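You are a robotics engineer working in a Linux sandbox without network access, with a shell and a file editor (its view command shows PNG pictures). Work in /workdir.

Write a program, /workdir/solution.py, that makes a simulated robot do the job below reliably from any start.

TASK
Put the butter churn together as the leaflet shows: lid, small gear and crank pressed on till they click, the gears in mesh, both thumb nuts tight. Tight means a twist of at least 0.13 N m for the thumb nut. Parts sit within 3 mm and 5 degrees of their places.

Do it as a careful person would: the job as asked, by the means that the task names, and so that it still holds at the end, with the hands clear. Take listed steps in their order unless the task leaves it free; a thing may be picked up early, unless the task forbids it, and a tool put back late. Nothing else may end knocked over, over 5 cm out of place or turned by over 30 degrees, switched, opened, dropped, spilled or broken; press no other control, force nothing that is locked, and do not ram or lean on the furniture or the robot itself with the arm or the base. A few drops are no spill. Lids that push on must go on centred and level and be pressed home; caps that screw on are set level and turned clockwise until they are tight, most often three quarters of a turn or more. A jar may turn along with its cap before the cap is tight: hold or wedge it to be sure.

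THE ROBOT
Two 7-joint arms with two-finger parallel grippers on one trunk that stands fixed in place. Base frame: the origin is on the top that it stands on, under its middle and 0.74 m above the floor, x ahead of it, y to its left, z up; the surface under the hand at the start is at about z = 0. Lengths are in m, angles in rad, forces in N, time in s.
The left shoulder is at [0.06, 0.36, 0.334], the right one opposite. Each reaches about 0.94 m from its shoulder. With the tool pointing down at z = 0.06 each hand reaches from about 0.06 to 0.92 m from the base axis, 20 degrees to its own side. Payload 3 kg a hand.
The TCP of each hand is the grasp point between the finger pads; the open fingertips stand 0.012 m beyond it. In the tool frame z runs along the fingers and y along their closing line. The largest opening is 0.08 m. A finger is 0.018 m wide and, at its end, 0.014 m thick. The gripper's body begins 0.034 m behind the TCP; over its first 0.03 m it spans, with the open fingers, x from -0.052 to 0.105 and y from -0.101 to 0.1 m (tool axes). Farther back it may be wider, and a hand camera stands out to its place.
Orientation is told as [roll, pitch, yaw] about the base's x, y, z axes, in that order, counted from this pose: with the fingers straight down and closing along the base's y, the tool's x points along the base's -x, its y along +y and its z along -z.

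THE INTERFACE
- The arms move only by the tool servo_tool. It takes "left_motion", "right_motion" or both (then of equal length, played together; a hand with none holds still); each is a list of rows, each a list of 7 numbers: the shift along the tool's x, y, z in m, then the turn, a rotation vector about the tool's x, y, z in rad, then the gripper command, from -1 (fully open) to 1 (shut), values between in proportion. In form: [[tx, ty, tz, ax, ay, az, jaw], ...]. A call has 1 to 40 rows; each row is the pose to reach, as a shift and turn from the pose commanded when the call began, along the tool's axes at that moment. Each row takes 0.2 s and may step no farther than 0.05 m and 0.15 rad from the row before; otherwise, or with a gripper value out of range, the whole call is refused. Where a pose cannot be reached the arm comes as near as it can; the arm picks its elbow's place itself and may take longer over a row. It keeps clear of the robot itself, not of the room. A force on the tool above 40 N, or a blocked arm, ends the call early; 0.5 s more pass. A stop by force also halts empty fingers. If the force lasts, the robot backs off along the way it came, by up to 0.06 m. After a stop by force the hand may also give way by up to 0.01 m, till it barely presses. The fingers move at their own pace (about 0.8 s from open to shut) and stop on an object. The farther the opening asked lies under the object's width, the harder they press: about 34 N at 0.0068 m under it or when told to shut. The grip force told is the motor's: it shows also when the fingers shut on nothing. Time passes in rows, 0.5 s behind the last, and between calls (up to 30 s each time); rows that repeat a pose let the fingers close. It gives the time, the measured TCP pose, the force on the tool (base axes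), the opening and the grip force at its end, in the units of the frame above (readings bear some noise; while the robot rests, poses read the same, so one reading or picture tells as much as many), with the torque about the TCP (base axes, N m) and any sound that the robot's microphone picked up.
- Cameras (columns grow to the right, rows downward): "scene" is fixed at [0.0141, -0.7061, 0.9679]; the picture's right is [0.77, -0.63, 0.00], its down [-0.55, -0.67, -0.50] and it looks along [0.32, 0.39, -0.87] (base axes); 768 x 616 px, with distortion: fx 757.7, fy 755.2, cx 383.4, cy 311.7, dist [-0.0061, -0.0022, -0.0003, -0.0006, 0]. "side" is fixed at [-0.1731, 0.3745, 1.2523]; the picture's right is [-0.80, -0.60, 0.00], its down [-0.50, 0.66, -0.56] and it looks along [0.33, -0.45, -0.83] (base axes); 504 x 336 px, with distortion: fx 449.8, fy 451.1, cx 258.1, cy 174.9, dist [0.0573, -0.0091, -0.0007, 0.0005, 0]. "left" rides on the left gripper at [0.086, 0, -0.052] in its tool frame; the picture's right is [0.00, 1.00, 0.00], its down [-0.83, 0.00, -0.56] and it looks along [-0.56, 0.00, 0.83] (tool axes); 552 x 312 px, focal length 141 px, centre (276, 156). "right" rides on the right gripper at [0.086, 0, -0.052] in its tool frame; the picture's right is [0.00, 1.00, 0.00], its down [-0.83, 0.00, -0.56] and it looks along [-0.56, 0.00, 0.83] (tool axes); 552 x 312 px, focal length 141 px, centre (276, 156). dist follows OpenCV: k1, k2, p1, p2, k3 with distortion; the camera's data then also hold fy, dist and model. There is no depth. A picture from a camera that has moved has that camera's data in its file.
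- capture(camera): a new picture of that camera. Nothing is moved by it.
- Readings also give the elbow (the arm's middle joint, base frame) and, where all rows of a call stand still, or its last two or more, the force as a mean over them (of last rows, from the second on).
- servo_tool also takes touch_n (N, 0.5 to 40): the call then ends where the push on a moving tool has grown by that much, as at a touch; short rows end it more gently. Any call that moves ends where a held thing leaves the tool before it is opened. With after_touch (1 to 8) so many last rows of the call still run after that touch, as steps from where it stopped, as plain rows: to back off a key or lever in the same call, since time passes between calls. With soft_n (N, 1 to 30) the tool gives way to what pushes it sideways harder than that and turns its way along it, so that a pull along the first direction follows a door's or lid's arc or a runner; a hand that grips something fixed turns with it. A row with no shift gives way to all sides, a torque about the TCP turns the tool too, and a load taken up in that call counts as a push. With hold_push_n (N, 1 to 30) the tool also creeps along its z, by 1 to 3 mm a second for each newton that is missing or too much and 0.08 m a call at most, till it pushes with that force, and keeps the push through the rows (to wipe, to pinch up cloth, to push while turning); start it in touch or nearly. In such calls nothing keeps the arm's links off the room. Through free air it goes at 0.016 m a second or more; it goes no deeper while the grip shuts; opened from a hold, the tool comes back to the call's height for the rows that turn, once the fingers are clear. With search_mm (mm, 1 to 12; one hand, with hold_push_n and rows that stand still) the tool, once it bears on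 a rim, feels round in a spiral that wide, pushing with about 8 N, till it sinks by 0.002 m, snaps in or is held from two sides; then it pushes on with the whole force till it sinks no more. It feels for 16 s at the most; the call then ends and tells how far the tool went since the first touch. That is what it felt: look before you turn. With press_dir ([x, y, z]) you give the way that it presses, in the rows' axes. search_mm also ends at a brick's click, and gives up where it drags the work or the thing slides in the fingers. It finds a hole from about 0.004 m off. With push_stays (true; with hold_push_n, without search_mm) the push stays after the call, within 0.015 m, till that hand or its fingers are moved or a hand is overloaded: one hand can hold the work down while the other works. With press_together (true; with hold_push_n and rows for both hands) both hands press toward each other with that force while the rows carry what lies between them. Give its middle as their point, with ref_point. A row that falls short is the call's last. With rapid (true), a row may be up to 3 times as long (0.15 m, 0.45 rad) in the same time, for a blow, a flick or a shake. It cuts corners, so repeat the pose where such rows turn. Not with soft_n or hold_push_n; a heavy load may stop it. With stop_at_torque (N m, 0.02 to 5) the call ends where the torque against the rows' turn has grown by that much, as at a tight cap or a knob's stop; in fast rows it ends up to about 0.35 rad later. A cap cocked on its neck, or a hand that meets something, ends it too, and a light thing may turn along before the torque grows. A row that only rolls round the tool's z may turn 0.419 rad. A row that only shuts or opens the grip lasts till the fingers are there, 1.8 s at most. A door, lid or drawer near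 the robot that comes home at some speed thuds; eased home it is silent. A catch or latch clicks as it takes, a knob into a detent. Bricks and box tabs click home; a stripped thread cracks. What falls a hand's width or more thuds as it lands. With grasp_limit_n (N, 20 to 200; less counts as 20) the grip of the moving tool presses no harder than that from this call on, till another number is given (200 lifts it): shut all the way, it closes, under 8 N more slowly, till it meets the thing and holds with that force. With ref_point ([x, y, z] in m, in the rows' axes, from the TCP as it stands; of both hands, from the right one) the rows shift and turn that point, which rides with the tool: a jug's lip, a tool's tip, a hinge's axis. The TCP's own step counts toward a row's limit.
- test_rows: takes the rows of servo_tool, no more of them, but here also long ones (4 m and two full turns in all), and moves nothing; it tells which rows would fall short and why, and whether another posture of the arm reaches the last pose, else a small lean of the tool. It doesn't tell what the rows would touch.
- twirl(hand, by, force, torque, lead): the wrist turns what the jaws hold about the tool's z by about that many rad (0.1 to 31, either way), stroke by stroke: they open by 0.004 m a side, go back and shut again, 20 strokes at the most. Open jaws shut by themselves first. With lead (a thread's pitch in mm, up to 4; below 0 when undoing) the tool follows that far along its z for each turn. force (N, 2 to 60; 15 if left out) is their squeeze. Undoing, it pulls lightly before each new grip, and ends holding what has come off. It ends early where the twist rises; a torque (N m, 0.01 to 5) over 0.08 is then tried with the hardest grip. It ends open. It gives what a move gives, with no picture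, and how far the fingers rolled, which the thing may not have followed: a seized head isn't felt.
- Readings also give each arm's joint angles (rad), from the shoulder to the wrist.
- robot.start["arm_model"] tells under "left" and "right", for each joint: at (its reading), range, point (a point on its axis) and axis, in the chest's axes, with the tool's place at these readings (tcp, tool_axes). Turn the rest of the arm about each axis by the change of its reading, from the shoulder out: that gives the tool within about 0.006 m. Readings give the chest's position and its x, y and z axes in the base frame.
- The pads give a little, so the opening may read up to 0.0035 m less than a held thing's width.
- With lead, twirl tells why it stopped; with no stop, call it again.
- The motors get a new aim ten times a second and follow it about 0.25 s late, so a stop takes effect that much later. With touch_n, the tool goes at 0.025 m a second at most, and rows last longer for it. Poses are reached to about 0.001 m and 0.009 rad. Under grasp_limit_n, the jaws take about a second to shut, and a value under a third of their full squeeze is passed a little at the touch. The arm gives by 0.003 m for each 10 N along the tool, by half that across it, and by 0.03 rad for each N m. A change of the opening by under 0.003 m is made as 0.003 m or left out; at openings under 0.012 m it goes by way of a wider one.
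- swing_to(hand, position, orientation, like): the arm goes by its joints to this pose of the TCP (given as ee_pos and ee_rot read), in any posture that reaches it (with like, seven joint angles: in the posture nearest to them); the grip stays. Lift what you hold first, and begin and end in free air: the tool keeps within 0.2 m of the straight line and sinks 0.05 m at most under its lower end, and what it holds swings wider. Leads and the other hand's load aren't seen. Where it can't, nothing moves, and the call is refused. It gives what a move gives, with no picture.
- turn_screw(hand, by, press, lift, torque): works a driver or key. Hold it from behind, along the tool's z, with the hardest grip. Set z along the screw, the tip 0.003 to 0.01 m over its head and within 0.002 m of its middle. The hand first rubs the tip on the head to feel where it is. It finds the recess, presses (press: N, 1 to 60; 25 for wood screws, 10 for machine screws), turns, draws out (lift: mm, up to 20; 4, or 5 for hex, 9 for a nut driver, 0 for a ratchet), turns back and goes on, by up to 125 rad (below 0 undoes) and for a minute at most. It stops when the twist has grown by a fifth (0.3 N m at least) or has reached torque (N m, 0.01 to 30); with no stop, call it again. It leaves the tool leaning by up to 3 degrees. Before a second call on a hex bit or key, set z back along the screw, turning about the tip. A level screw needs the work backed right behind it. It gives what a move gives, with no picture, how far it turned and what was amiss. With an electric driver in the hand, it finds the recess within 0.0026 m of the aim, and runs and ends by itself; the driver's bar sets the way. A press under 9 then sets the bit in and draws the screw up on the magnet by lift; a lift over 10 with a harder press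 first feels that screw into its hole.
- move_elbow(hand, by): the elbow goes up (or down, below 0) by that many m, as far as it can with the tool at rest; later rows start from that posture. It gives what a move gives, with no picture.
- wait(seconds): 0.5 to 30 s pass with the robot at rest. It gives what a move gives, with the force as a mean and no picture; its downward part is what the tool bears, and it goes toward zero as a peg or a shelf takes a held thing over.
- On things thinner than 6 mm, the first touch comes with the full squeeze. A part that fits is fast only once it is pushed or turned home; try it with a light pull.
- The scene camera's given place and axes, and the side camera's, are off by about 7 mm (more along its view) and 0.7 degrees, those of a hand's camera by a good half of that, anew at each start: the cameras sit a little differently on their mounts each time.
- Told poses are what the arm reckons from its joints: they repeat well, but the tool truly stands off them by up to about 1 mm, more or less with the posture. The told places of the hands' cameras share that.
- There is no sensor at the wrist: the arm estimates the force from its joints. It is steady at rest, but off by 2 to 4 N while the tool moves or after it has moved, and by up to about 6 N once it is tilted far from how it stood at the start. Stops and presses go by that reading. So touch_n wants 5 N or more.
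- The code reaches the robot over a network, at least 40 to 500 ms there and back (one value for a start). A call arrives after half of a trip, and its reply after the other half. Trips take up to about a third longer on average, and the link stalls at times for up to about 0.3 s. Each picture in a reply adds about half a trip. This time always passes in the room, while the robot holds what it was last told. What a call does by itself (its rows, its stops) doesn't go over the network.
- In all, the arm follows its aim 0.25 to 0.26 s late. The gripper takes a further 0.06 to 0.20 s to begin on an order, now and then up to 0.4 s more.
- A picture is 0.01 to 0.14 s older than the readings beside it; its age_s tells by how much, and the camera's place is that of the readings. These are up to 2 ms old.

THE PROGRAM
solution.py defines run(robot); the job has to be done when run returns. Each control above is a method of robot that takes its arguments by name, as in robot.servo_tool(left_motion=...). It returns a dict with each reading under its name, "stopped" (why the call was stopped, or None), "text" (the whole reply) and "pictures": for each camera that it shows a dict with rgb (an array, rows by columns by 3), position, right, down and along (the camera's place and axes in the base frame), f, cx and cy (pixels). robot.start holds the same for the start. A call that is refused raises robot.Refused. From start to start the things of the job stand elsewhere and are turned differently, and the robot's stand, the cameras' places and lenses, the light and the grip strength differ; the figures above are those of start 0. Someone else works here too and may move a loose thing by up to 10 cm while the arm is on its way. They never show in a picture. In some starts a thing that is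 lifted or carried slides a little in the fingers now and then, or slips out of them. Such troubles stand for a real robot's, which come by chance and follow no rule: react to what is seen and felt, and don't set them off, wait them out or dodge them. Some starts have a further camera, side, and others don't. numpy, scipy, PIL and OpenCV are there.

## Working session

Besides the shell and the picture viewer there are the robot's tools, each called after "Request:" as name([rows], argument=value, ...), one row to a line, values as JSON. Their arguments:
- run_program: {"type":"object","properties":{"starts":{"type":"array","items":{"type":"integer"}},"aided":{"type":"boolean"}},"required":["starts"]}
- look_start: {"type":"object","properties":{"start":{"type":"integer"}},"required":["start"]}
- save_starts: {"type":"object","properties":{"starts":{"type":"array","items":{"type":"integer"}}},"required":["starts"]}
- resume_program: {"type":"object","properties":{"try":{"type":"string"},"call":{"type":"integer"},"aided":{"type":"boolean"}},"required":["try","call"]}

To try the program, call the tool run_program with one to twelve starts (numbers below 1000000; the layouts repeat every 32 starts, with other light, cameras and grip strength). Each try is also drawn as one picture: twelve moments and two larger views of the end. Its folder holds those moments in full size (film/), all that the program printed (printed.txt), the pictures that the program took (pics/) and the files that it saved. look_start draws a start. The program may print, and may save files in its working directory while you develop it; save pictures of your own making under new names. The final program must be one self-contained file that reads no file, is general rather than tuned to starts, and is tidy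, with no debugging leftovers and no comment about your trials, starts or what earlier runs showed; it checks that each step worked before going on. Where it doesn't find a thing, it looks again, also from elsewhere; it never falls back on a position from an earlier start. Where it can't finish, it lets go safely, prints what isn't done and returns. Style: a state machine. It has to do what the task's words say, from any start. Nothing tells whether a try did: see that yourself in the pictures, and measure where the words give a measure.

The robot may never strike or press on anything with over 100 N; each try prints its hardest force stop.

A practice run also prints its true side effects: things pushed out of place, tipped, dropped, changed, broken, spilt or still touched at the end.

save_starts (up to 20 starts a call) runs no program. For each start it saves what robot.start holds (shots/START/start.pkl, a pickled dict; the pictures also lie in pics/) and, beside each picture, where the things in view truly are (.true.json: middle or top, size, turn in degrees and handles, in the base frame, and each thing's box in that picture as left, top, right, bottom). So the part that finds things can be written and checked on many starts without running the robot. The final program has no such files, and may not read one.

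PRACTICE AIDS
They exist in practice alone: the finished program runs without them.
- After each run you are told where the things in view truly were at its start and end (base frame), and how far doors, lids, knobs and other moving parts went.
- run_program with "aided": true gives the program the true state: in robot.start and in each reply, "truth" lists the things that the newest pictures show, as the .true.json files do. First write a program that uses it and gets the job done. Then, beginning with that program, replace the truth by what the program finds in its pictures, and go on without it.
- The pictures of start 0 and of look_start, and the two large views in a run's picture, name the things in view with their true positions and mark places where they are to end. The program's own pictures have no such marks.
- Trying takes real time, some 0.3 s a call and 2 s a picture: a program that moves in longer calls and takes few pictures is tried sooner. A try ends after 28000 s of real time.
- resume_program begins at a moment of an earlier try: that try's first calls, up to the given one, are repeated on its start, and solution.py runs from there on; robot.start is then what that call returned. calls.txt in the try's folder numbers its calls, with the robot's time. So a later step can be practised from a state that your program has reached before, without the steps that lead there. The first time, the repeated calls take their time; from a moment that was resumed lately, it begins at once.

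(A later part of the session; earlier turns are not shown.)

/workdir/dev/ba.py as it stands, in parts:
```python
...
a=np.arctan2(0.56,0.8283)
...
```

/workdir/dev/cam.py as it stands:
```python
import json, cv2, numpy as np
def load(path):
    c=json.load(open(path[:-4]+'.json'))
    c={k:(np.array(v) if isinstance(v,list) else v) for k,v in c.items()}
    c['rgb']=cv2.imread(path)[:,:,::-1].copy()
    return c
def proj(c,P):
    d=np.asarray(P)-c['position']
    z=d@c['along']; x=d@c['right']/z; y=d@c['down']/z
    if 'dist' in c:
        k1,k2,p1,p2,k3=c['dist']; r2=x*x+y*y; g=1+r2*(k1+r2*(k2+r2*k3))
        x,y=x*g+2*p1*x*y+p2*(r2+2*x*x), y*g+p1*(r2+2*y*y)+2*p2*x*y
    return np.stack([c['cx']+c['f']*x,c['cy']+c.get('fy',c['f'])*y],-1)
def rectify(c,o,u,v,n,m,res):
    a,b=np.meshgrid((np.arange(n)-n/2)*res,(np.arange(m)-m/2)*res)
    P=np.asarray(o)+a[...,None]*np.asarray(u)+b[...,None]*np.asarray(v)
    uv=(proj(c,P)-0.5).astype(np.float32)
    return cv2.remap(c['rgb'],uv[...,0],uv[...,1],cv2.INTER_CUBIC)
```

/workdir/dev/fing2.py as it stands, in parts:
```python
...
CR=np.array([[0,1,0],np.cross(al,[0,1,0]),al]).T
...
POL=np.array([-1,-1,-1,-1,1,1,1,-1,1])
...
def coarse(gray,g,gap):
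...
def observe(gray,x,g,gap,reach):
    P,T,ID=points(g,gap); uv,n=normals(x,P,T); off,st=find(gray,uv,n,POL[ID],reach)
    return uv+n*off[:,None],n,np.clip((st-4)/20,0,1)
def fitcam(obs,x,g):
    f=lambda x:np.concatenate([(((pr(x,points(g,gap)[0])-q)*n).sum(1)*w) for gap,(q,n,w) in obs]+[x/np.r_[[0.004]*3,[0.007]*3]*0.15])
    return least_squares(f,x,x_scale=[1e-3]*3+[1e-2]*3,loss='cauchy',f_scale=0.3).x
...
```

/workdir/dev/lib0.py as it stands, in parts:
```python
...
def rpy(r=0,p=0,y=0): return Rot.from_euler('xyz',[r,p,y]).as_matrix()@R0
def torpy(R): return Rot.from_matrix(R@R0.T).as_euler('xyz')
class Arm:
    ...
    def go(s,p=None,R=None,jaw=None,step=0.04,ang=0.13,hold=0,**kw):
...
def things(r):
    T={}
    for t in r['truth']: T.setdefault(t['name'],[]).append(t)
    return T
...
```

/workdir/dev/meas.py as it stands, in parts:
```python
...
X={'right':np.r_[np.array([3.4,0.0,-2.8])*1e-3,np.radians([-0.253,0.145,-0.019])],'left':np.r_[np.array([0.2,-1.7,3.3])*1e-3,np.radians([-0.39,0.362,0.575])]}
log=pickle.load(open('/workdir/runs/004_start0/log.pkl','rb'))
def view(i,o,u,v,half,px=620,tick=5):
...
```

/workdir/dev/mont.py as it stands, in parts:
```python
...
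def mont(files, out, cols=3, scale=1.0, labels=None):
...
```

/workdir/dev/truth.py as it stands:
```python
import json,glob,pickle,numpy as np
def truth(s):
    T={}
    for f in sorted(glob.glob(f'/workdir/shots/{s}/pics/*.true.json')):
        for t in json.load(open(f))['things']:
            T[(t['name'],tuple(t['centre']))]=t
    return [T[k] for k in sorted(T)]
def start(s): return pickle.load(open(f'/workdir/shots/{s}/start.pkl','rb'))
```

View /workdir/dev/a.png

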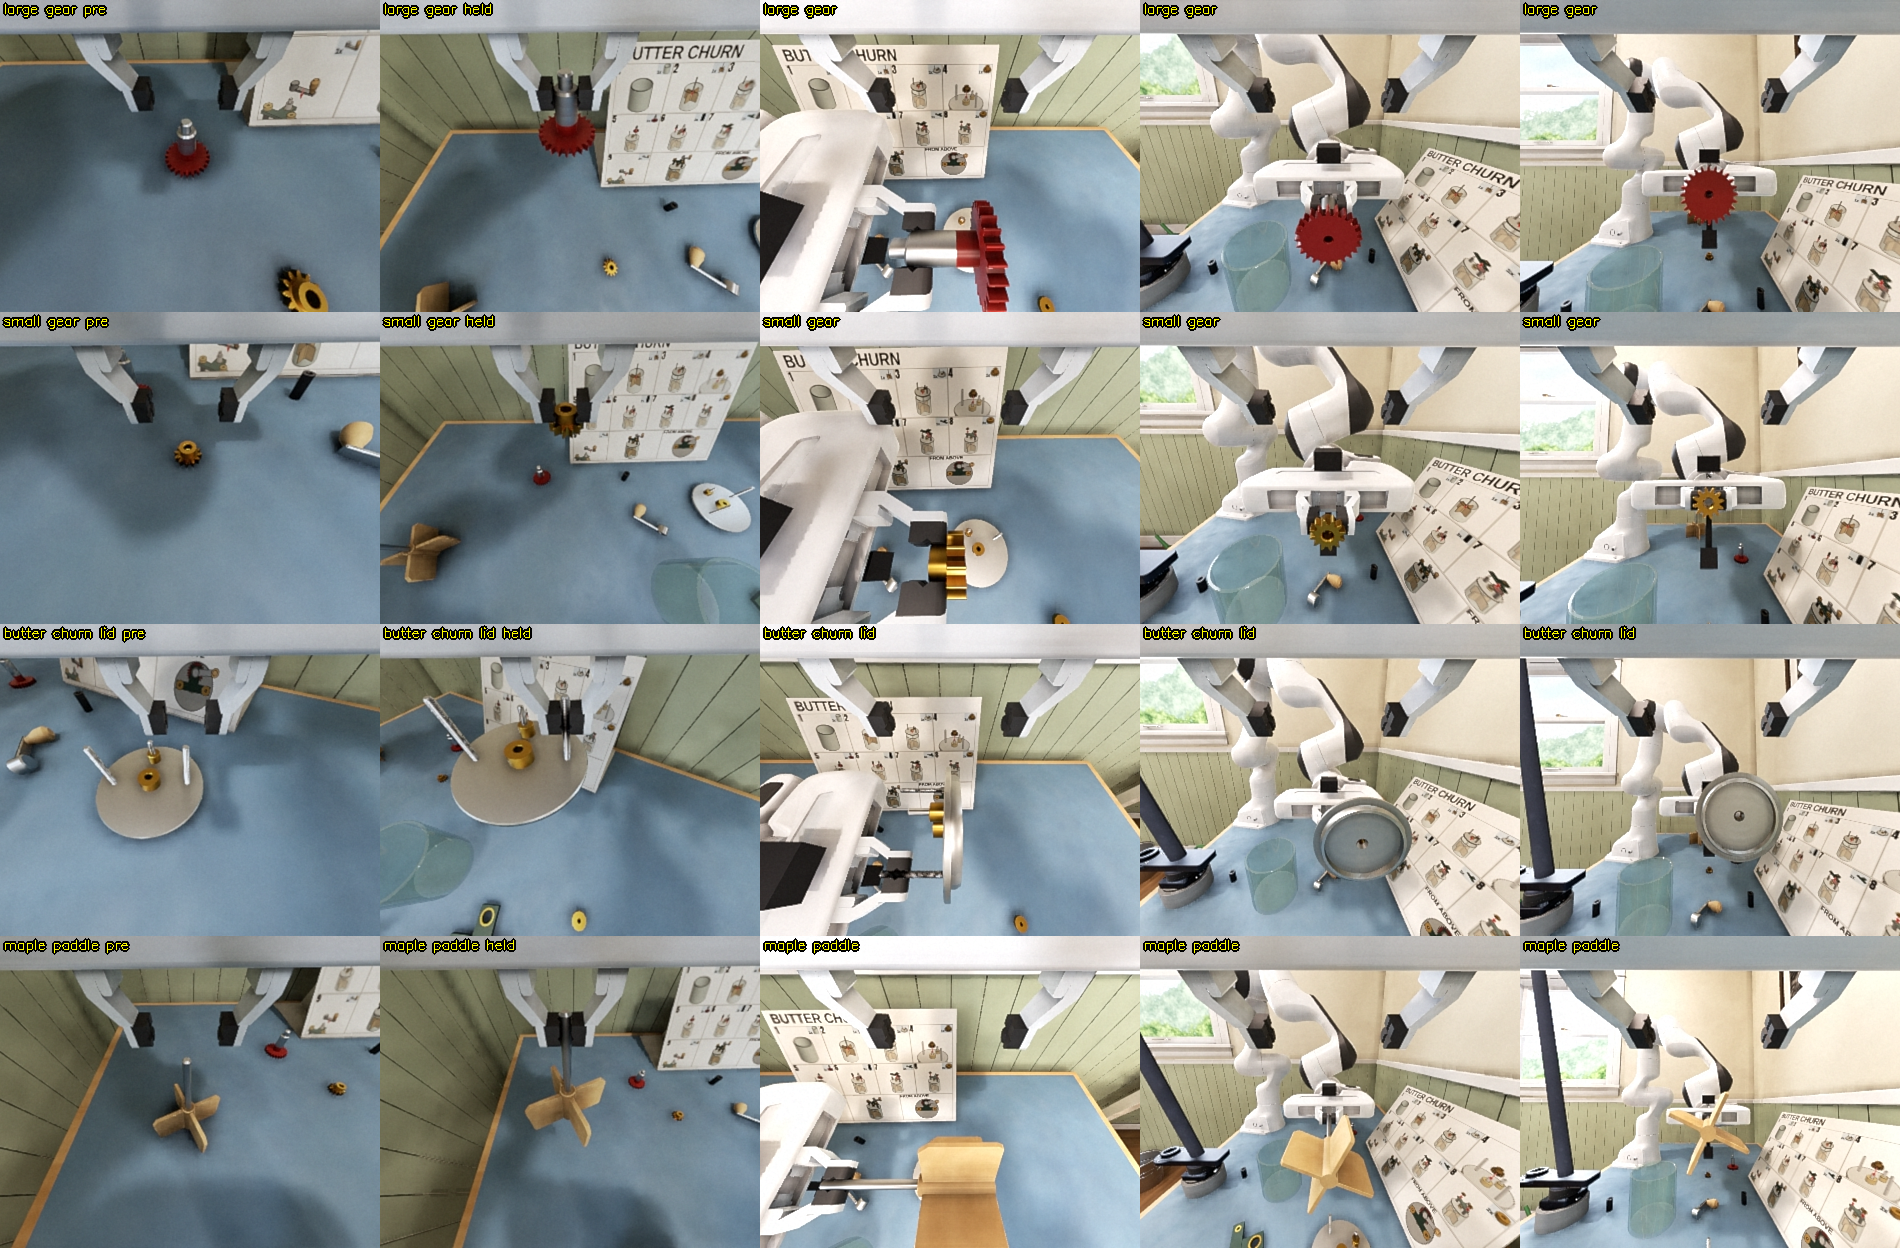

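```bash
cd /workdir; cat > dev/meas2.py <<'E'
import sys; sys.path.insert(0,'/workdir/dev')
import meas, pickle, numpy as np, cv2
from meas import *
import fing2 as F
meas.log=log=pickle.load(open('/workdir/runs/007_start28/log.pkl','rb'))
g,_=pickle.load(open('dev/fing.pkl','rb'))
G=lambda c:cv2.cvtColor(c['rgb'],cv2.COLOR_RGB2GRAY).astype(np.float32)
F.POL[:]=[-1,-1,-1,-1,1,1,1,-1,1]
gr=[(G(l[2]),l[5]) for l in log[:5]]
x=F.coarse(gr[0][0],g,0.08)
for reach in (4,3,2,2): x=F.fitcam([(gap,F.observe(im,x,g,gap,reach)) for im,gap in gr],x,g)
x[2]-=0.0015
X['right']=np.r_[F.CR.T@x[:3],x[3:]]; print(X)
ims=[]
for i,d,h,tick in ((7,0.018,0.036,5),(12,0.01,0.022,5),(17,0.03,0.075,10),(22,0.07,0.09,10)):
    p,R=log[i][3],log[i][4]; o=p+R[:,2]*d
    if i==17: o=o+np.array([0.043,0,0])
    ims.append(view(i,o,R[:,1],R[:,2],h,tick=tick))
p,R=log[19][3],log[19][4]; ims.append(view(19,p+R[:,2]*0.056+np.array([0.043,0,0]),R[:,1],R[:,0],0.075,tick=10))
p,R=log[9][3],log[9][4]; ims.append(view(9,p+R[:,2]*0.045,R[:,1],R[:,0],0.03,tick=5))
mont(ims,'dev/a.png',3,1)
E
python3 dev/meas2.py
```

```text
{'right': array([-0.0011774 , -0.00112894, -0.00295489,  0.00177182, -0.00184131,
       -0.00128114]), 'left': array([ 0.0002    , -0.0017    ,  0.0033    , -0.00680678,  0.00631809,
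        0.01003564])}
```

View /workdir/dev/a.png

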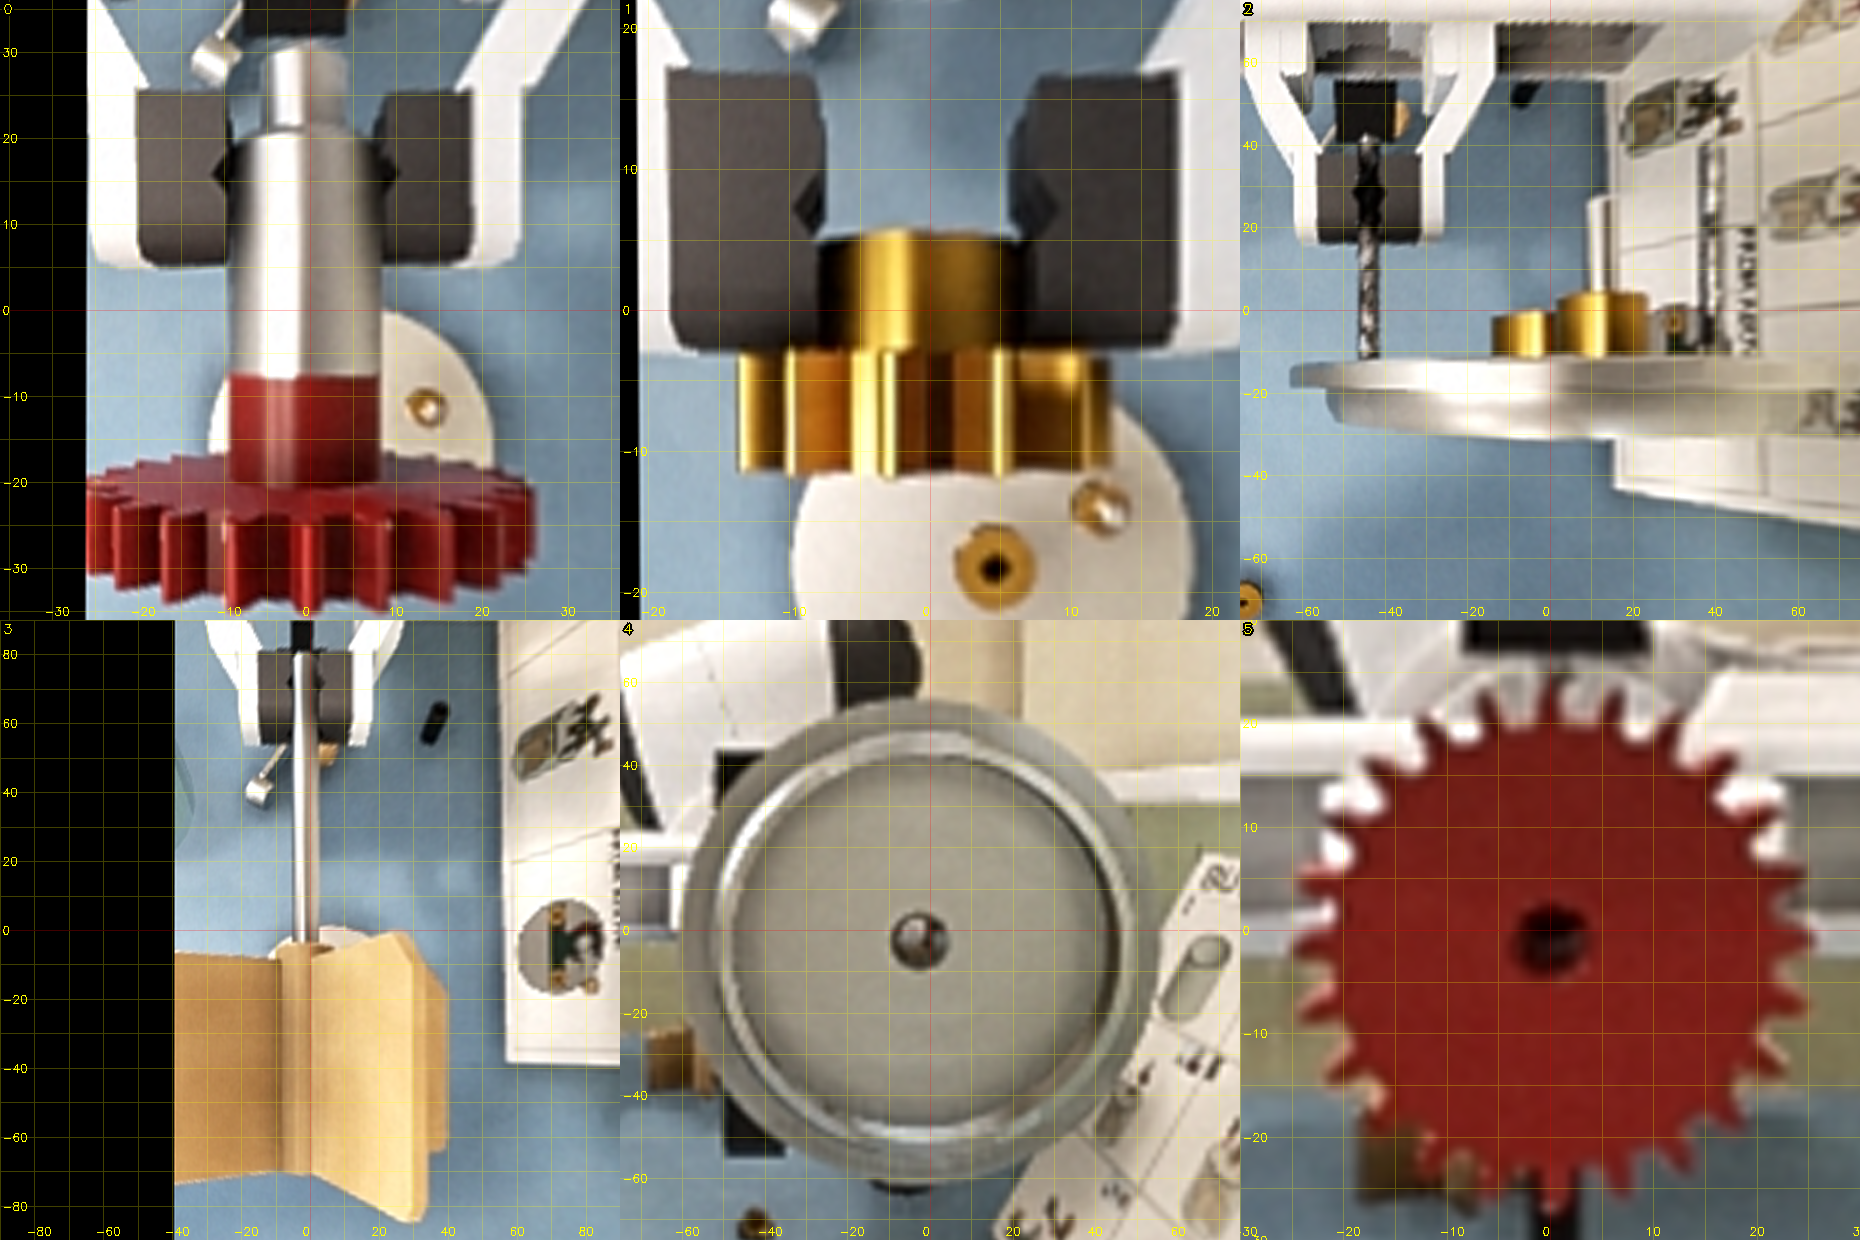

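```bash
cd /workdir; cat >> dev/lib0.py <<'E'
def extra(r):
    return ' | '.join(l for l in r['text'].split('\n') if not l.startswith(('t:','left_','right_','chest','left joints','right joints')))
def Rz(a): return Rot.from_euler('z',a).as_matrix()
def wrap(a,p=2*np.pi): return (a+p/2)%p-p/2
class Aid:
    def __init__(s,robot):
        s.robot=robot; st=robot.start; s.L=Arm(robot,'left',st); s.R=Arm(robot,'right',st); s.T={}; s.see(st); s.log=[]
        for A in (s.L,s.R): A.jaw=1-A.gap/0.04 if A.gf<5 else 1; A.jaw=float(np.clip(A.jaw,-1,1))
    def see(s,r):
        s.T.update(things(r))
    def cap(s,cam,name=''):
        r=s.robot.capture(camera=cam); s.see(r); s.log.append((name,cam,r['pictures'][cam],r['truth'],s.L.gap,s.R.gap)); pickle.dump(s.log,open('log.pkl','wb')); return r
    def tell(s,*names):
        for n in names:
            for t in s.T.get(n,[]): print('    ',n,t['centre'],t['yaw'],t['tilt'],t['foot_top_z'])
    def c(s,n,i=0): return np.array(s.T[n][i]['centre'])
    def yaw(s,n,i=0): return np.radians(s.T[n][i]['yaw'])
def sh(A,tag):
    print(f"{tag}: t={A.last['t']} p={np.round(A.mp*1000,1)} rpy={np.round(np.degrees(torpy(A.mR)),1)} F={A.F} M={A.M} gap={A.gap} gf={A.gf} {extra(A.last)}")
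def jaw(g): return float(np.clip(1-g/0.04,-1,1))
def pick(A,c,z,R,open_=0.045,up=0.26,**kw):
    A.go([A.p[0],A.p[1],max(A.p[2],up)],step=0.05); A.go([c[0],c[1],up],R,jaw=jaw(open_),step=0.05,ang=0.145); A.go([c[0],c[1],z+0.02],step=0.04); A.go([c[0],c[1],z],step=0.01)
    A.go(jaw=1,**kw); sh(A,'grip'); A.go([c[0],c[1],up],step=0.04)
def push(A,n,rows=5,**kw):
    r=A.go(hold=rows-1,hold_push_n=n,**kw); sh(A,f'push {n} {kw}'); return r
E
cat > dev/ex5.py <<'E'
def run(robot):
    a=Aid(robot); L=a.L
    a.R.go([0.4,-0.5,0.35],step=0.05)
    j=a.c('butter churn jar')
    pick(L,a.c('maple paddle'),0.138,rpy(),up=0.30)
    L.go([j[0]+0.1,j[1],0.30],rpy(0,0,-1.2),step=0.05); L.go([j[0],j[1],0.30]); a.cap('left','paddle over jar')
    L.go([j[0],j[1],0.155],step=0.02); sh(L,'in'); L.go([j[0],j[1],0.135],step=0.004,touch_n=5); sh(L,'down')
    L.go(jaw=jaw(0.03)); L.go([j[0],j[1],0.2]); a.cap('left','paddle in'); a.tell('maple paddle','butter churn jar')
    l=a.c('butter churn lid'); ly=a.yaw('butter churn lid')
    y=wrap(ly+np.radians(40),np.pi)
    pick(L,l,0.0265,rpy(0,0,y),open_=0.030,up=0.24); a.cap('left','lid held'); a.tell('butter churn lid')
    L.go([j[0],j[1],0.24],rpy(0,0,-1.2),step=0.05); L.go([j[0],j[1],0.185]); a.cap('left','lid over'); a.tell('butter churn lid')
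    L.go([j[0],j[1],0.135],step=0.004,touch_n=6); sh(L,'lid touch')
    push(L,10); a.cap('left','lid 10'); a.tell('butter churn lid','butter churn jar','maple paddle')
    push(L,20); push(L,30,10); a.cap('left','lid 30'); a.tell('butter churn lid','butter churn jar','maple paddle')
    L.go(jaw=jaw(0.03)); L.go([j[0],j[1],0.22]); a.cap('left','lid on'); a.tell('butter churn lid','butter churn jar','maple paddle')
    j=a.c('butter churn lid')
    pick(L,a.c('small gear'),0.0205,rpy(0,0,-1.2),up=0.24)
    L.go([j[0],j[1],0.24],step=0.05); L.go([j[0],j[1],0.18]); a.cap('left','small over'); a.tell('small gear','maple paddle')
    L.go([j[0],j[1],0.15],step=0.004,touch_n=6); sh(L,'small touch')
    push(L,10); push(L,20); push(L,30,10)
    L.go(jaw=jaw(0.03)); L.go([j[0],j[1],0.22]); a.cap('left','small on'); a.tell('small gear','butter churn lid','butter churn jar','maple paddle')
E
cat dev/lib0.py dev/ex5.py > solution.py
```

```text
(no output)
```

Request:
run_program(starts=[28], aided=true)

```text
start 28: the program ran to its end; ended at 74 s after 50 calls; force stops 1, the hardest at 40 N; side effects: none; picture: runs/008_start28/film.png
truly, at the start (base frame, m): butter churn jar middle [0.237, -0.006, 0.063], turned -173.0 degrees; maple paddle middle [0.312, 0.494, 0.074], turned 115.0 degrees; large gear middle [0.494, 0.283, 0.029], turned 149.0 degrees; gear bridge middle [0.21, -0.154, 0.005], turned -66.0 degrees; black sleeve middle [0.488, 0.05, 0.016], turned -161.0 degrees; black sleeve middle [0.102, 0.024, 0.016], turned -124.0 degrees; butter churn lid middle [0.406, -0.167, 0.034], turned -61.0 degrees; small gear middle [0.379, 0.205, 0.008], turned 114.0 degrees; thumb nut middle [0.298, -0.294, 0.007], turned 51.0 degrees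; thumb nut middle [0.23, -0.285, 0.007], turned 145.0 degrees; butter churn crank middle [0.376, 0.013, 0.012], turned 56.0 degrees; butter churn leaflet middle [0.643, -0.007, 0.133], turned -89.0 degrees
truly, at the end (base frame, m): butter churn jar middle [0.237, -0.006, 0.063], turned -173.0 degrees; maple paddle middle [0.237, -0.007, 0.082], turned 47.0 degrees; large gear middle [0.494, 0.283, 0.029], turned 149.0 degrees; gear bridge middle [0.21, -0.154, 0.005], turned -66.0 degrees; black sleeve middle [0.488, 0.05, 0.016], turned -161.0 degrees; black sleeve middle [0.102, 0.024, 0.016], turned -124.0 degrees; butter churn lid middle [0.237, -0.006, 0.151], turned -105.0 degrees; small gear middle [0.237, -0.007, 0.151], turned 114.0 degrees; thumb nut middle [0.298, -0.294, 0.007], turned 51.0 degrees; thumb nut middle [0.23, -0.285, 0.007], turned 145.0 degrees; butter churn crank middle [0.376, 0.013, 0.012], turned 56.0 degrees; butter churn leaflet middle [0.643, -0.007, 0.133], turned -89.0 degrees
topped in row 12 (left hand): the force on the tool changed by as much as was asked; the commanded pose now lies on the row's line, as far along as the tool got
push 10 {}: t=41.8 p=[236.4  -6.  144.6] rpy=[ -0.1  -0.2 -68.8] F=[-0.6  4.8  7.5] M=[0.33 0.05 0.04] gap=0.0227 gf=44.2 
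     butter churn lid [0.237, -0.007, 0.152] -105.0 0 [0.118, 0.186]
     butter churn jar [0.237, -0.006, 0.063] -173.0 0 [0.0, 0.125]
     maple paddle [0.237, -0.007, 0.082] 47.0 0 [0.008, 0.156]
push 20 {}: t=43.7 p=[236.6  -5.5 143.6] rpy=[  0.   -0.4 -68.8] F=[-3.2 10.  18.9] M=[0.27 0.02 0.05] gap=0.0227 gf=44.7 heard: snap
push 30 {}: t=46.3 p=[236.5  -6.1 142.4] rpy=[  0.   -0.5 -68.9] F=[ 0.7 10.6 28. ] M=[ 0.34  0.33 -0.04] gap=0.0227 gf=43.3 
     butter churn lid [0.237, -0.007, 0.151] -105.0 0 [0.117, 0.185]
     butter churn jar [0.237, -0.007, 0.063] -173.0 0 [0.0, 0.125]
     maple paddle [0.236, -0.007, 0.082] 47.0 0 [0.008, 0.156]
     butter churn lid [0.236, -0.006, 0.151] -105.0 0 [0.117, 0.185]
     butter churn jar [0.236, -0.006, 0.063] -173.0 0 [0.0, 0.125]
     maple paddle [0.236, -0.007, 0.082] 47.0 0 [0.008, 0.156]
grip: t=56.7 p=[378.4 205.3  12.2] rpy=[ -0.1   0.3 -68.7] F=[ 2.1 -1.   0.4] M=[0.19 0.16 0.02] gap=0.0263 gf=43.6 stops so far: 1, the hardest at 40 N
     small gear [0.236, -0.006, 0.176] 114.0 0 [0.168, 0.184]
     maple paddle [0.236, -0.007, 0.082] 47.0 0 [0.008, 0.156]
small touch: t=64.2 p=[236.2  -6.2 156.1] rpy=[ -0.1   0.3 -68.7] F=[ 0.8 -0.4 -0.5] M=[0.07 0.04 0.02] gap=0.0263 gf=43.7 stops so far: 1, the hardest at 40 N | stopped in row 8 (left hand): the force on the tool changed by as much as was asked; the commanded pose now lies on the row's line, as far along as the tool got
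push 10 {}: t=65.9 p=[236.2  -6.3 155.9] rpy=[ -0.1   0.2 -68.7] F=[-0.8  3.1  9.8] M=[0.07 0.03 0.01] gap=0.0263 gf=44.7 stops so far: 1, the hardest at 40 N
push 20 {}: t=67.5 p=[236.5  -6.  154.6] rpy=[ -0.1   0.1 -68.7] F=[-3.1  4.8 18.5] M=[ 0.02  0.   -0.01] gap=0.0263 gf=43.8 heard: snap | stops so far: 1, the hardest at 40 N
push 30 {}: t=70.2 p=[236.8  -7.5 150.5] rpy=[ -0.1  -0.1 -68.7] F=[-2.3  8.3 31.2] M=[ 0.12 -0.06 -0.05] gap=0.0263 gf=44.1 stops so far: 1, the hardest at 40 N
     small gear [0.237, -0.007, 0.151] 114.0 0 [0.143, 0.159]
     butter churn lid [0.237, -0.006, 0.151] -105.0 0 [0.117, 0.185]
     butter churn jar [0.237, -0.006, 0.063] -173.0 0 [0.0, 0.125]
     maple paddle [0.237, -0.007, 0.082] 47.0 0 [0.008, 0.156]
```

```bash
cd /workdir; cat $(ls -d runs/* | tail -1)/printed.txt
```

```text
grip: t=10.6 p=[312.1 494.2 138.8] rpy=[0. 0. 0.] F=[ 1.1 -0.8  0.8] M=[0.03 0.06 0.04] gap=0.0079 gf=44.1 
in: t=18.8 p=[237.9  -5.5 155.4] rpy=[  0.    0.2 -68.7] F=[ 1.7  0.1 -0.5] M=[-0.11  0.16 -0.06] gap=0.0079 gf=43.7 
down: t=20.3 p=[238.   -5.9 146.9] rpy=[  0.1   0.2 -68.7] F=[0.7 0.5 1.2] M=[0.04 0.09 0.  ] gap=0.0079 gf=44.0 stopped in row 4 (left hand): the force on the tool changed by as much as was asked; the commanded pose now lies on the row's line, as far along as the tool got
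     maple paddle [0.238, -0.005, 0.082] 46.0 0 [0.008, 0.156]
     butter churn jar [0.237, -0.006, 0.063] -173.0 0 [0.0, 0.125]
grip: t=31.6 p=[ 404.8 -168.3   26.6] rpy=[ -0.2   0.2 -21.2] F=[ 1.7 -0.8  0.3] M=[0.15 0.09 0.03] gap=0.0227 gf=43.8 
     butter churn lid [0.406, -0.168, 0.248] -58.0 0 [0.214, 0.282]
     butter churn lid [0.236, -0.007, 0.192] -105.0 0 [0.158, 0.227]
lid touch: t=40.1 p=[236.2  -5.6 144.8] rpy=[  0.   -0.2 -68.8] F=[ 0.9  0.3 -2.4] M=[0.18 0.06 0.02] gap=0.0227 gf=44.2 stopped in row 12 (left hand): the force on the tool changed by as much as was asked; the commanded pose now lies on the row's line, as far along as the tool got
push 10 {}: t=41.8 p=[236.4  -6.  144.6] rpy=[ -0.1  -0.2 -68.8] F=[-0.6  4.8  7.5] M=[0.33 0.05 0.04] gap=0.0227 gf=44.2 
     butter churn lid [0.237, -0.007, 0.152] -105.0 0 [0.118, 0.186]
     butter churn jar [0.237, -0.006, 0.063] -173.0 0 [0.0, 0.125]
     maple paddle [0.237, -0.007, 0.082] 47.0 0 [0.008, 0.156]
push 20 {}: t=43.7 p=[236.6  -5.5 143.6] rpy=[  0.   -0.4 -68.8] F=[-3.2 10.  18.9] M=[0.27 0.02 0.05] gap=0.0227 gf=44.7 heard: snap
push 30 {}: t=46.3 p=[236.5  -6.1 142.4] rpy=[  0.   -0.5 -68.9] F=[ 0.7 10.6 28. ] M=[ 0.34  0.33 -0.04] gap=0.0227 gf=43.3 
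     butter churn lid [0.237, -0.007, 0.151] -105.0 0 [0.117, 0.185]
     butter churn jar [0.237, -0.007, 0.063] -173.0 0 [0.0, 0.125]
     maple paddle [0.236, -0.007, 0.082] 47.0 0 [0.008, 0.156]
     butter churn lid [0.236, -0.006, 0.151] -105.0 0 [0.117, 0.185]
     butter churn jar [0.236, -0.006, 0.063] -173.0 0 [0.0, 0.125]
     maple paddle [0.236, -0.007, 0.082] 47.0 0 [0.008, 0.156]
grip: t=56.7 p=[378.4 205.3  12.2] rpy=[ -0.1   0.3 -68.7] F=[ 2.1 -1.   0.4] M=[0.19 0.16 0.02] gap=0.0263 gf=43.6 stops so far: 1, the hardest at 40 N
     small gear [0.236, -0.006, 0.176] 114.0 0 [0.168, 0.184]
     maple paddle [0.236, -0.007, 0.082] 47.0 0 [0.008, 0.156]
small touch: t=64.2 p=[236.2  -6.2 156.1] rpy=[ -0.1   0.3 -68.7] F=[ 0.8 -0.4 -0.5] M=[0.07 0.04 0.02] gap=0.0263 gf=43.7 stops so far: 1, the hardest at 40 N | stopped in row 8 (left hand): the force on the tool changed by as much as was asked; the commanded pose now lies on the row's line, as far along as the tool got
push 10 {}: t=65.9 p=[236.2  -6.3 155.9] rpy=[ -0.1   0.2 -68.7] F=[-0.8  3.1  9.8] M=[0.07 0.03 0.01] gap=0.0263 gf=44.7 stops so far: 1, the hardest at 40 N
push 20 {}: t=67.5 p=[236.5  -6.  154.6] rpy=[ -0.1   0.1 -68.7] F=[-3.1  4.8 18.5] M=[ 0.02  0.   -0.01] gap=0.0263 gf=43.8 heard: snap | stops so far: 1, the hardest at 40 N
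push 30 {}: t=70.2 p=[236.8  -7.5 150.5] rpy=[ -0.1  -0.1 -68.7] F=[-2.3  8.3 31.2] M=[ 0.12 -0.06 -0.05] gap=0.0263 gf=44.1 stops so far: 1, the hardest at 40 N
     small gear [0.237, -0.007, 0.151] 114.0 0 [0.143, 0.159]
     butter churn lid [0.237, -0.006, 0.151] -105.0 0 [0.117, 0.185]
     butter churn jar [0.237, -0.006, 0.063] -173.0 0 [0.0, 0.125]
     maple paddle [0.237, -0.007, 0.082] 47.0 0 [0.008, 0.156]
```

```bash
cd /workdir; tail -3 runs/008_start28/calls.txt; cat >> dev/lib0.py <<'E'
def sync(A): A.p=A.mp.copy(); A.R=A.mR.copy()
def exact(A,p,R=None,**k):
    R=A.R if R is None else R; p=np.array(p,float)
    A.go(p,R,**k)
    for i in range(2):
        if np.linalg.norm(A.mp-p)<0.0005: break
        sync(A); A.go(p,R,step=0.01)
def leave(A,z,g=0.035):
    A.go(jaw=jaw(g)); A.go([A.p[0],A.p[1],z],step=0.04); sync(A)
E
cat > dev/ex6.py <<'E'
def run(robot):
    a=Aid(robot); L=a.L; a.cap('scene'); a.cap('side'); print(a.T.keys())
    j=np.array([0.237,-0.0063,0]); ly=a.yaw('butter churn lid')
    at=lambda x,y:j+Rz(ly)@[x,y,0]
    pin=at(0,0.036)
    pick(L,a.c('large gear'),0.045,rpy(0,0,-1.2),up=0.27)
    L.go([pin[0],pin[1],0.27],step=0.05); exact(L,[pin[0],pin[1],0.215]); a.cap('left','large over'); a.tell('large gear','small gear')
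    L.go([pin[0],pin[1],0.18],step=0.004,touch_n=6); sh(L,'large touch')
    R=L.R.copy()
    for d in (8,-8):
        L.go(R=R@Rz(np.radians(d)),ang=0.03,hold_push_n=6); sh(L,'wiggle')
    push(L,10); leave(L,0.26); a.cap('left','large on'); a.tell('large gear','small gear','butter churn lid')
    sl=sorted(a.T['black sleeve'],key=lambda t:-t['centre'][0])
    for k,sg in enumerate((1,-1)):
        s=at(sg*0.042,0)
        pick(L,sl[k]['centre'],0.030,rpy(0,0,-1.2 if k==0 else np.pi/2*1.0-np.pi),up=0.27,open_=0.035)
        L.go([s[0],s[1],0.27],rpy(0,0,wrap(ly+np.pi/2+1.2,np.pi)-1.2),step=0.05); exact(L,[s[0],s[1],0.225]); a.cap('left','sleeve over'); a.tell('black sleeve')
        L.go([s[0],s[1],0.155],step=0.004,touch_n=6); sh(L,'sleeve touch')
        leave(L,0.26,0.025); a.cap('left','sleeve on'); a.tell('black sleeve','butter churn lid')
E
cat dev/lib0.py dev/ex6.py > solution.py
```

```text
48 72.0 s servo_tool
49 73.2 s servo_tool
50 73.4 s capture
```

Request:
resume_program(try="008_start28", call=49, aided=true)

```text
start 28: the program ran to its end; ended at 143 s after 50 calls; force stops 1, the hardest at 40 N; side effects: none; picture: runs/009_start28/film.png
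truly, at the start (base frame, m): butter churn jar middle [0.237, -0.006, 0.063], turned -173.0 degrees; maple paddle middle [0.312, 0.494, 0.074], turned 115.0 degrees; large gear middle [0.494, 0.283, 0.029], turned 149.0 degrees; gear bridge middle [0.21, -0.154, 0.005], turned -66.0 degrees; black sleeve middle [0.488, 0.05, 0.016], turned -161.0 degrees; black sleeve middle [0.102, 0.024, 0.016], turned -124.0 degrees; butter churn lid middle [0.406, -0.167, 0.034], turned -61.0 degrees; small gear middle [0.379, 0.205, 0.008], turned 114.0 degrees; thumb nut middle [0.298, -0.294, 0.007], turned 51.0 degrees; thumb nut middle [0.23, -0.285, 0.007], turned 145.0 degrees; butter churn crank middle [0.376, 0.013, 0.012], turned 56.0 degrees; butter churn leaflet middle [0.643, -0.007, 0.133], turned -89.0 degrees
truly, at the end (base frame, m): butter churn jar middle [0.237, -0.007, 0.063], turned -173.0 degrees; maple paddle middle [0.236, -0.007, 0.082], turned 50.0 degrees; large gear middle [0.272, -0.016, 0.171], turned 155.0 degrees; gear bridge middle [0.21, -0.154, 0.005], turned -66.0 degrees; black sleeve middle [0.225, -0.047, 0.146], turned -118.0 degrees; black sleeve middle [0.102, 0.024, 0.016], turned -124.0 degrees; butter churn lid middle [0.237, -0.007, 0.151], turned -105.0 degrees; small gear middle [0.236, -0.007, 0.151], turned 117.0 degrees; thumb nut middle [0.298, -0.294, 0.007], turned 51.0 degrees; thumb nut middle [0.23, -0.285, 0.007], turned 145.0 degrees; butter churn crank middle [0.376, 0.013, 0.012], turned 56.0 degrees; butter churn leaflet middle [0.644, -0.007, 0.133], turned -89.0 degrees
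3] M=[ 0.06  0.03 -0.01] gap=0.0173 gf=43.6 stops so far: 1, the hardest at 40 N | stopped in row 9 (left hand): the force on the tool changed by as much as was asked; the commanded pose now lies on the row's line, as far along as the tool got
wiggle: t=93.5 p=[271.6 -16.  185.6] rpy=[ -0.1  -0.5 -76.3] F=[-0.2  1.1  4.9] M=[0.04 0.07 0.14] gap=0.0173 gf=44.2 stops so far: 1, the hardest at 40 N
wiggle: t=96.2 p=[272.  -16.  185.6] rpy=[  0.   -0.2 -61.2] F=[0.1 2.4 4.2] M=[0.01 0.15 0.  ] gap=0.0173 gf=44.2 stops so far: 1, the hardest at 40 N
push 10 {}: t=97.8 p=[272.  -16.1 185.6] rpy=[  0.   -0.3 -61.1] F=[-1.   3.7  9.1] M=[0.03 0.16 0.04] gap=0.0173 gf=44.6 stops so far: 1, the hardest at 40 N
     large gear [0.272, -0.016, 0.171] 155.0 0 [0.142, 0.199]
     small gear [0.236, -0.007, 0.151] 117.0 0 [0.143, 0.159]
     butter churn lid [0.237, -0.007, 0.151] -105.0 0 [0.117, 0.185]
grip: t=108.9 p=[487.9  49.6  30.2] rpy=[ -0.1   0.2 -68.8] F=[ 0.4 -1.2  3.6] M=[0.13 0.1  0.14] gap=0.0151 gf=43.4 stops so far: 1, the hardest at 40 N
     black sleeve [0.227, -0.047, 0.21] -108.0 0 [0.194, 0.226]
     black sleeve [0.102, 0.024, 0.016] -124.0 0 [0.0, 0.032]
sleeve touch: t=118.3 p=[226.7 -47.  213.7] rpy=[  0.2   0.  -15.2] F=[ 0.   0.5 -0.9] M=[-0.02 -0.04  0.01] gap=0.0151 gf=43.7 stops so far: 1, the hardest at 40 N | stopped in row 4 (left hand): the force on the tool changed by as much as was asked; the commanded pose now lies on the row's line, as far along as the tool got
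     black sleeve [0.225, -0.047, 0.146] -118.0 0 [0.13, 0.162]
     black sleeve [0.102, 0.024, 0.016] -124.0 0 [0.0, 0.032]
     butter churn lid [0.237, -0.007, 0.151] -105.0 0 [0.117, 0.185]
grip: t=127.9 p=[102.   24.3 120.9] rpy=[  0.2   0.  -90.1] F=[ 0.7 -0.8 -0.3] M=[0.09 0.06 0.04] gap=0.0 gf=32.9 stops so far: 1, the hardest at 40 N
     black sleeve [0.225, -0.047, 0.146] -118.0 0 [0.13, 0.162]
     black sleeve [0.102, 0.024, 0.016] -124.0 0 [0.0, 0.032]
sleeve touch: t=140.3 p=[248.2  34.  197.3] rpy=[  0.3   0.2 -15.3] F=[ 0.3  0.5 -0.2] M=[0.   0.07 0.05] gap=0.0 gf=32.7 stops so far: 1, the hardest at 40 N | stopped in row 9 (left hand): the force on the tool changed by as much as was asked; the commanded pose now lies on the row's line, as far along as the tool got
     black sleeve [0.225, -0.047, 0.146] -118.0 0 [0.13, 0.162]
     black sleeve [0.102, 0.024, 0.016] -124.0 0 [0.0, 0.032]
     butter churn lid [0.237, -0.007, 0.151] -105.0 0 [0.117, 0.185]
```

```bash
cd /workdir; cat $(ls -d runs/* | tail -1)/printed.txt | head -20
```

```text
dict_keys(['butter churn jar', 'maple paddle', 'large gear', 'gear bridge', 'black sleeve', 'butter churn lid', 'small gear', 'thumb nut', 'butter churn crank', 'butter churn leaflet'])
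grip: t=81.7 p=[493.1 282.5  43.4] rpy=[  0.    0.2 -68.8] F=[ 1.2 -0.8 -0.1] M=[ 0.17  0.2  -0.06] gap=0.0173 gf=44.0 stops so far: 1, the hardest at 40 N
     large gear [0.272, -0.016, 0.2] 149.0 1 [0.171, 0.228]
     small gear [0.237, -0.007, 0.151] 114.0 0 [0.143, 0.159]
large touch: t=91.7 p=[271.8 -16.  185.7] rpy=[ -0.3  -0.3 -68.8] F=[ 0.  -0.4  0.3] M=[ 0.06  0.03 -0.01] gap=0.0173 gf=43.6 stops so far: 1, the hardest at 40 N | stopped in row 9 (left hand): the force on the tool changed by as much as was asked; the commanded pose now lies on the row's line, as far along as the tool got
wiggle: t=93.5 p=[271.6 -16.  185.6] rpy=[ -0.1  -0.5 -76.3] F=[-0.2  1.1  4.9] M=[0.04 0.07 0.14] gap=0.0173 gf=44.2 stops so far: 1, the hardest at 40 N
wiggle: t=96.2 p=[272.  -16.  185.6] rpy=[  0.   -0.2 -61.2] F=[0.1 2.4 4.2] M=[0.01 0.15 0.  ] gap=0.0173 gf=44.2 stops so far: 1, the hardest at 40 N
push 10 {}: t=97.8 p=[272.  -16.1 185.6] rpy=[  0.   -0.3 -61.1] F=[-1.   3.7  9.1] M=[0.03 0.16 0.04] gap=0.0173 gf=44.6 stops so far: 1, the hardest at 40 N
     large gear [0.272, -0.016, 0.171] 155.0 0 [0.142, 0.199]
     small gear [0.236, -0.007, 0.151] 117.0 0 [0.143, 0.159]
     butter churn lid [0.237, -0.007, 0.151] -105.0 0 [0.117, 0.185]
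grip: t=108.9 p=[487.9  49.6  30.2] rpy=[ -0.1   0.2 -68.8] F=[ 0.4 -1.2  3.6] M=[0.13 0.1  0.14] gap=0.0151 gf=43.4 stops so far: 1, the hardest at 40 N
     black sleeve [0.227, -0.047, 0.21] -108.0 0 [0.194, 0.226]
     black sleeve [0.102, 0.024, 0.016] -124.0 0 [0.0, 0.032]
sleeve touch: t=118.3 p=[226.7 -47.  213.7] rpy=[  0.2   0.  -15.2] F=[ 0.   0.5 -0.9] M=[-0.02 -0.04  0.01] gap=0.0151 gf=43.7 stops so far: 1, the hardest at 40 N | stopped in row 4 (left hand): the force on the tool changed by as much as was asked; the commanded pose now lies on the row's line, as far along as the tool got
     black sleeve [0.225, -0.047, 0.146] -118.0 0 [0.13, 0.162]
     black sleeve [0.102, 0.024, 0.016] -124.0 0 [0.0, 0.032]
     butter churn lid [0.237, -0.007, 0.151] -105.0 0 [0.117, 0.185]
grip: t=127.9 p=[102.   24.3 120.9] rpy=[  0.2   0.  -90.1] F=[ 0.7 -0.8 -0.3] M=[0.09 0.06 0.04] gap=0.0 gf=32.9 stops so far: 1, the hardest at 40 N
     black sleeve [0.225, -0.047, 0.146] -118.0 0 [0.13, 0.162]
```

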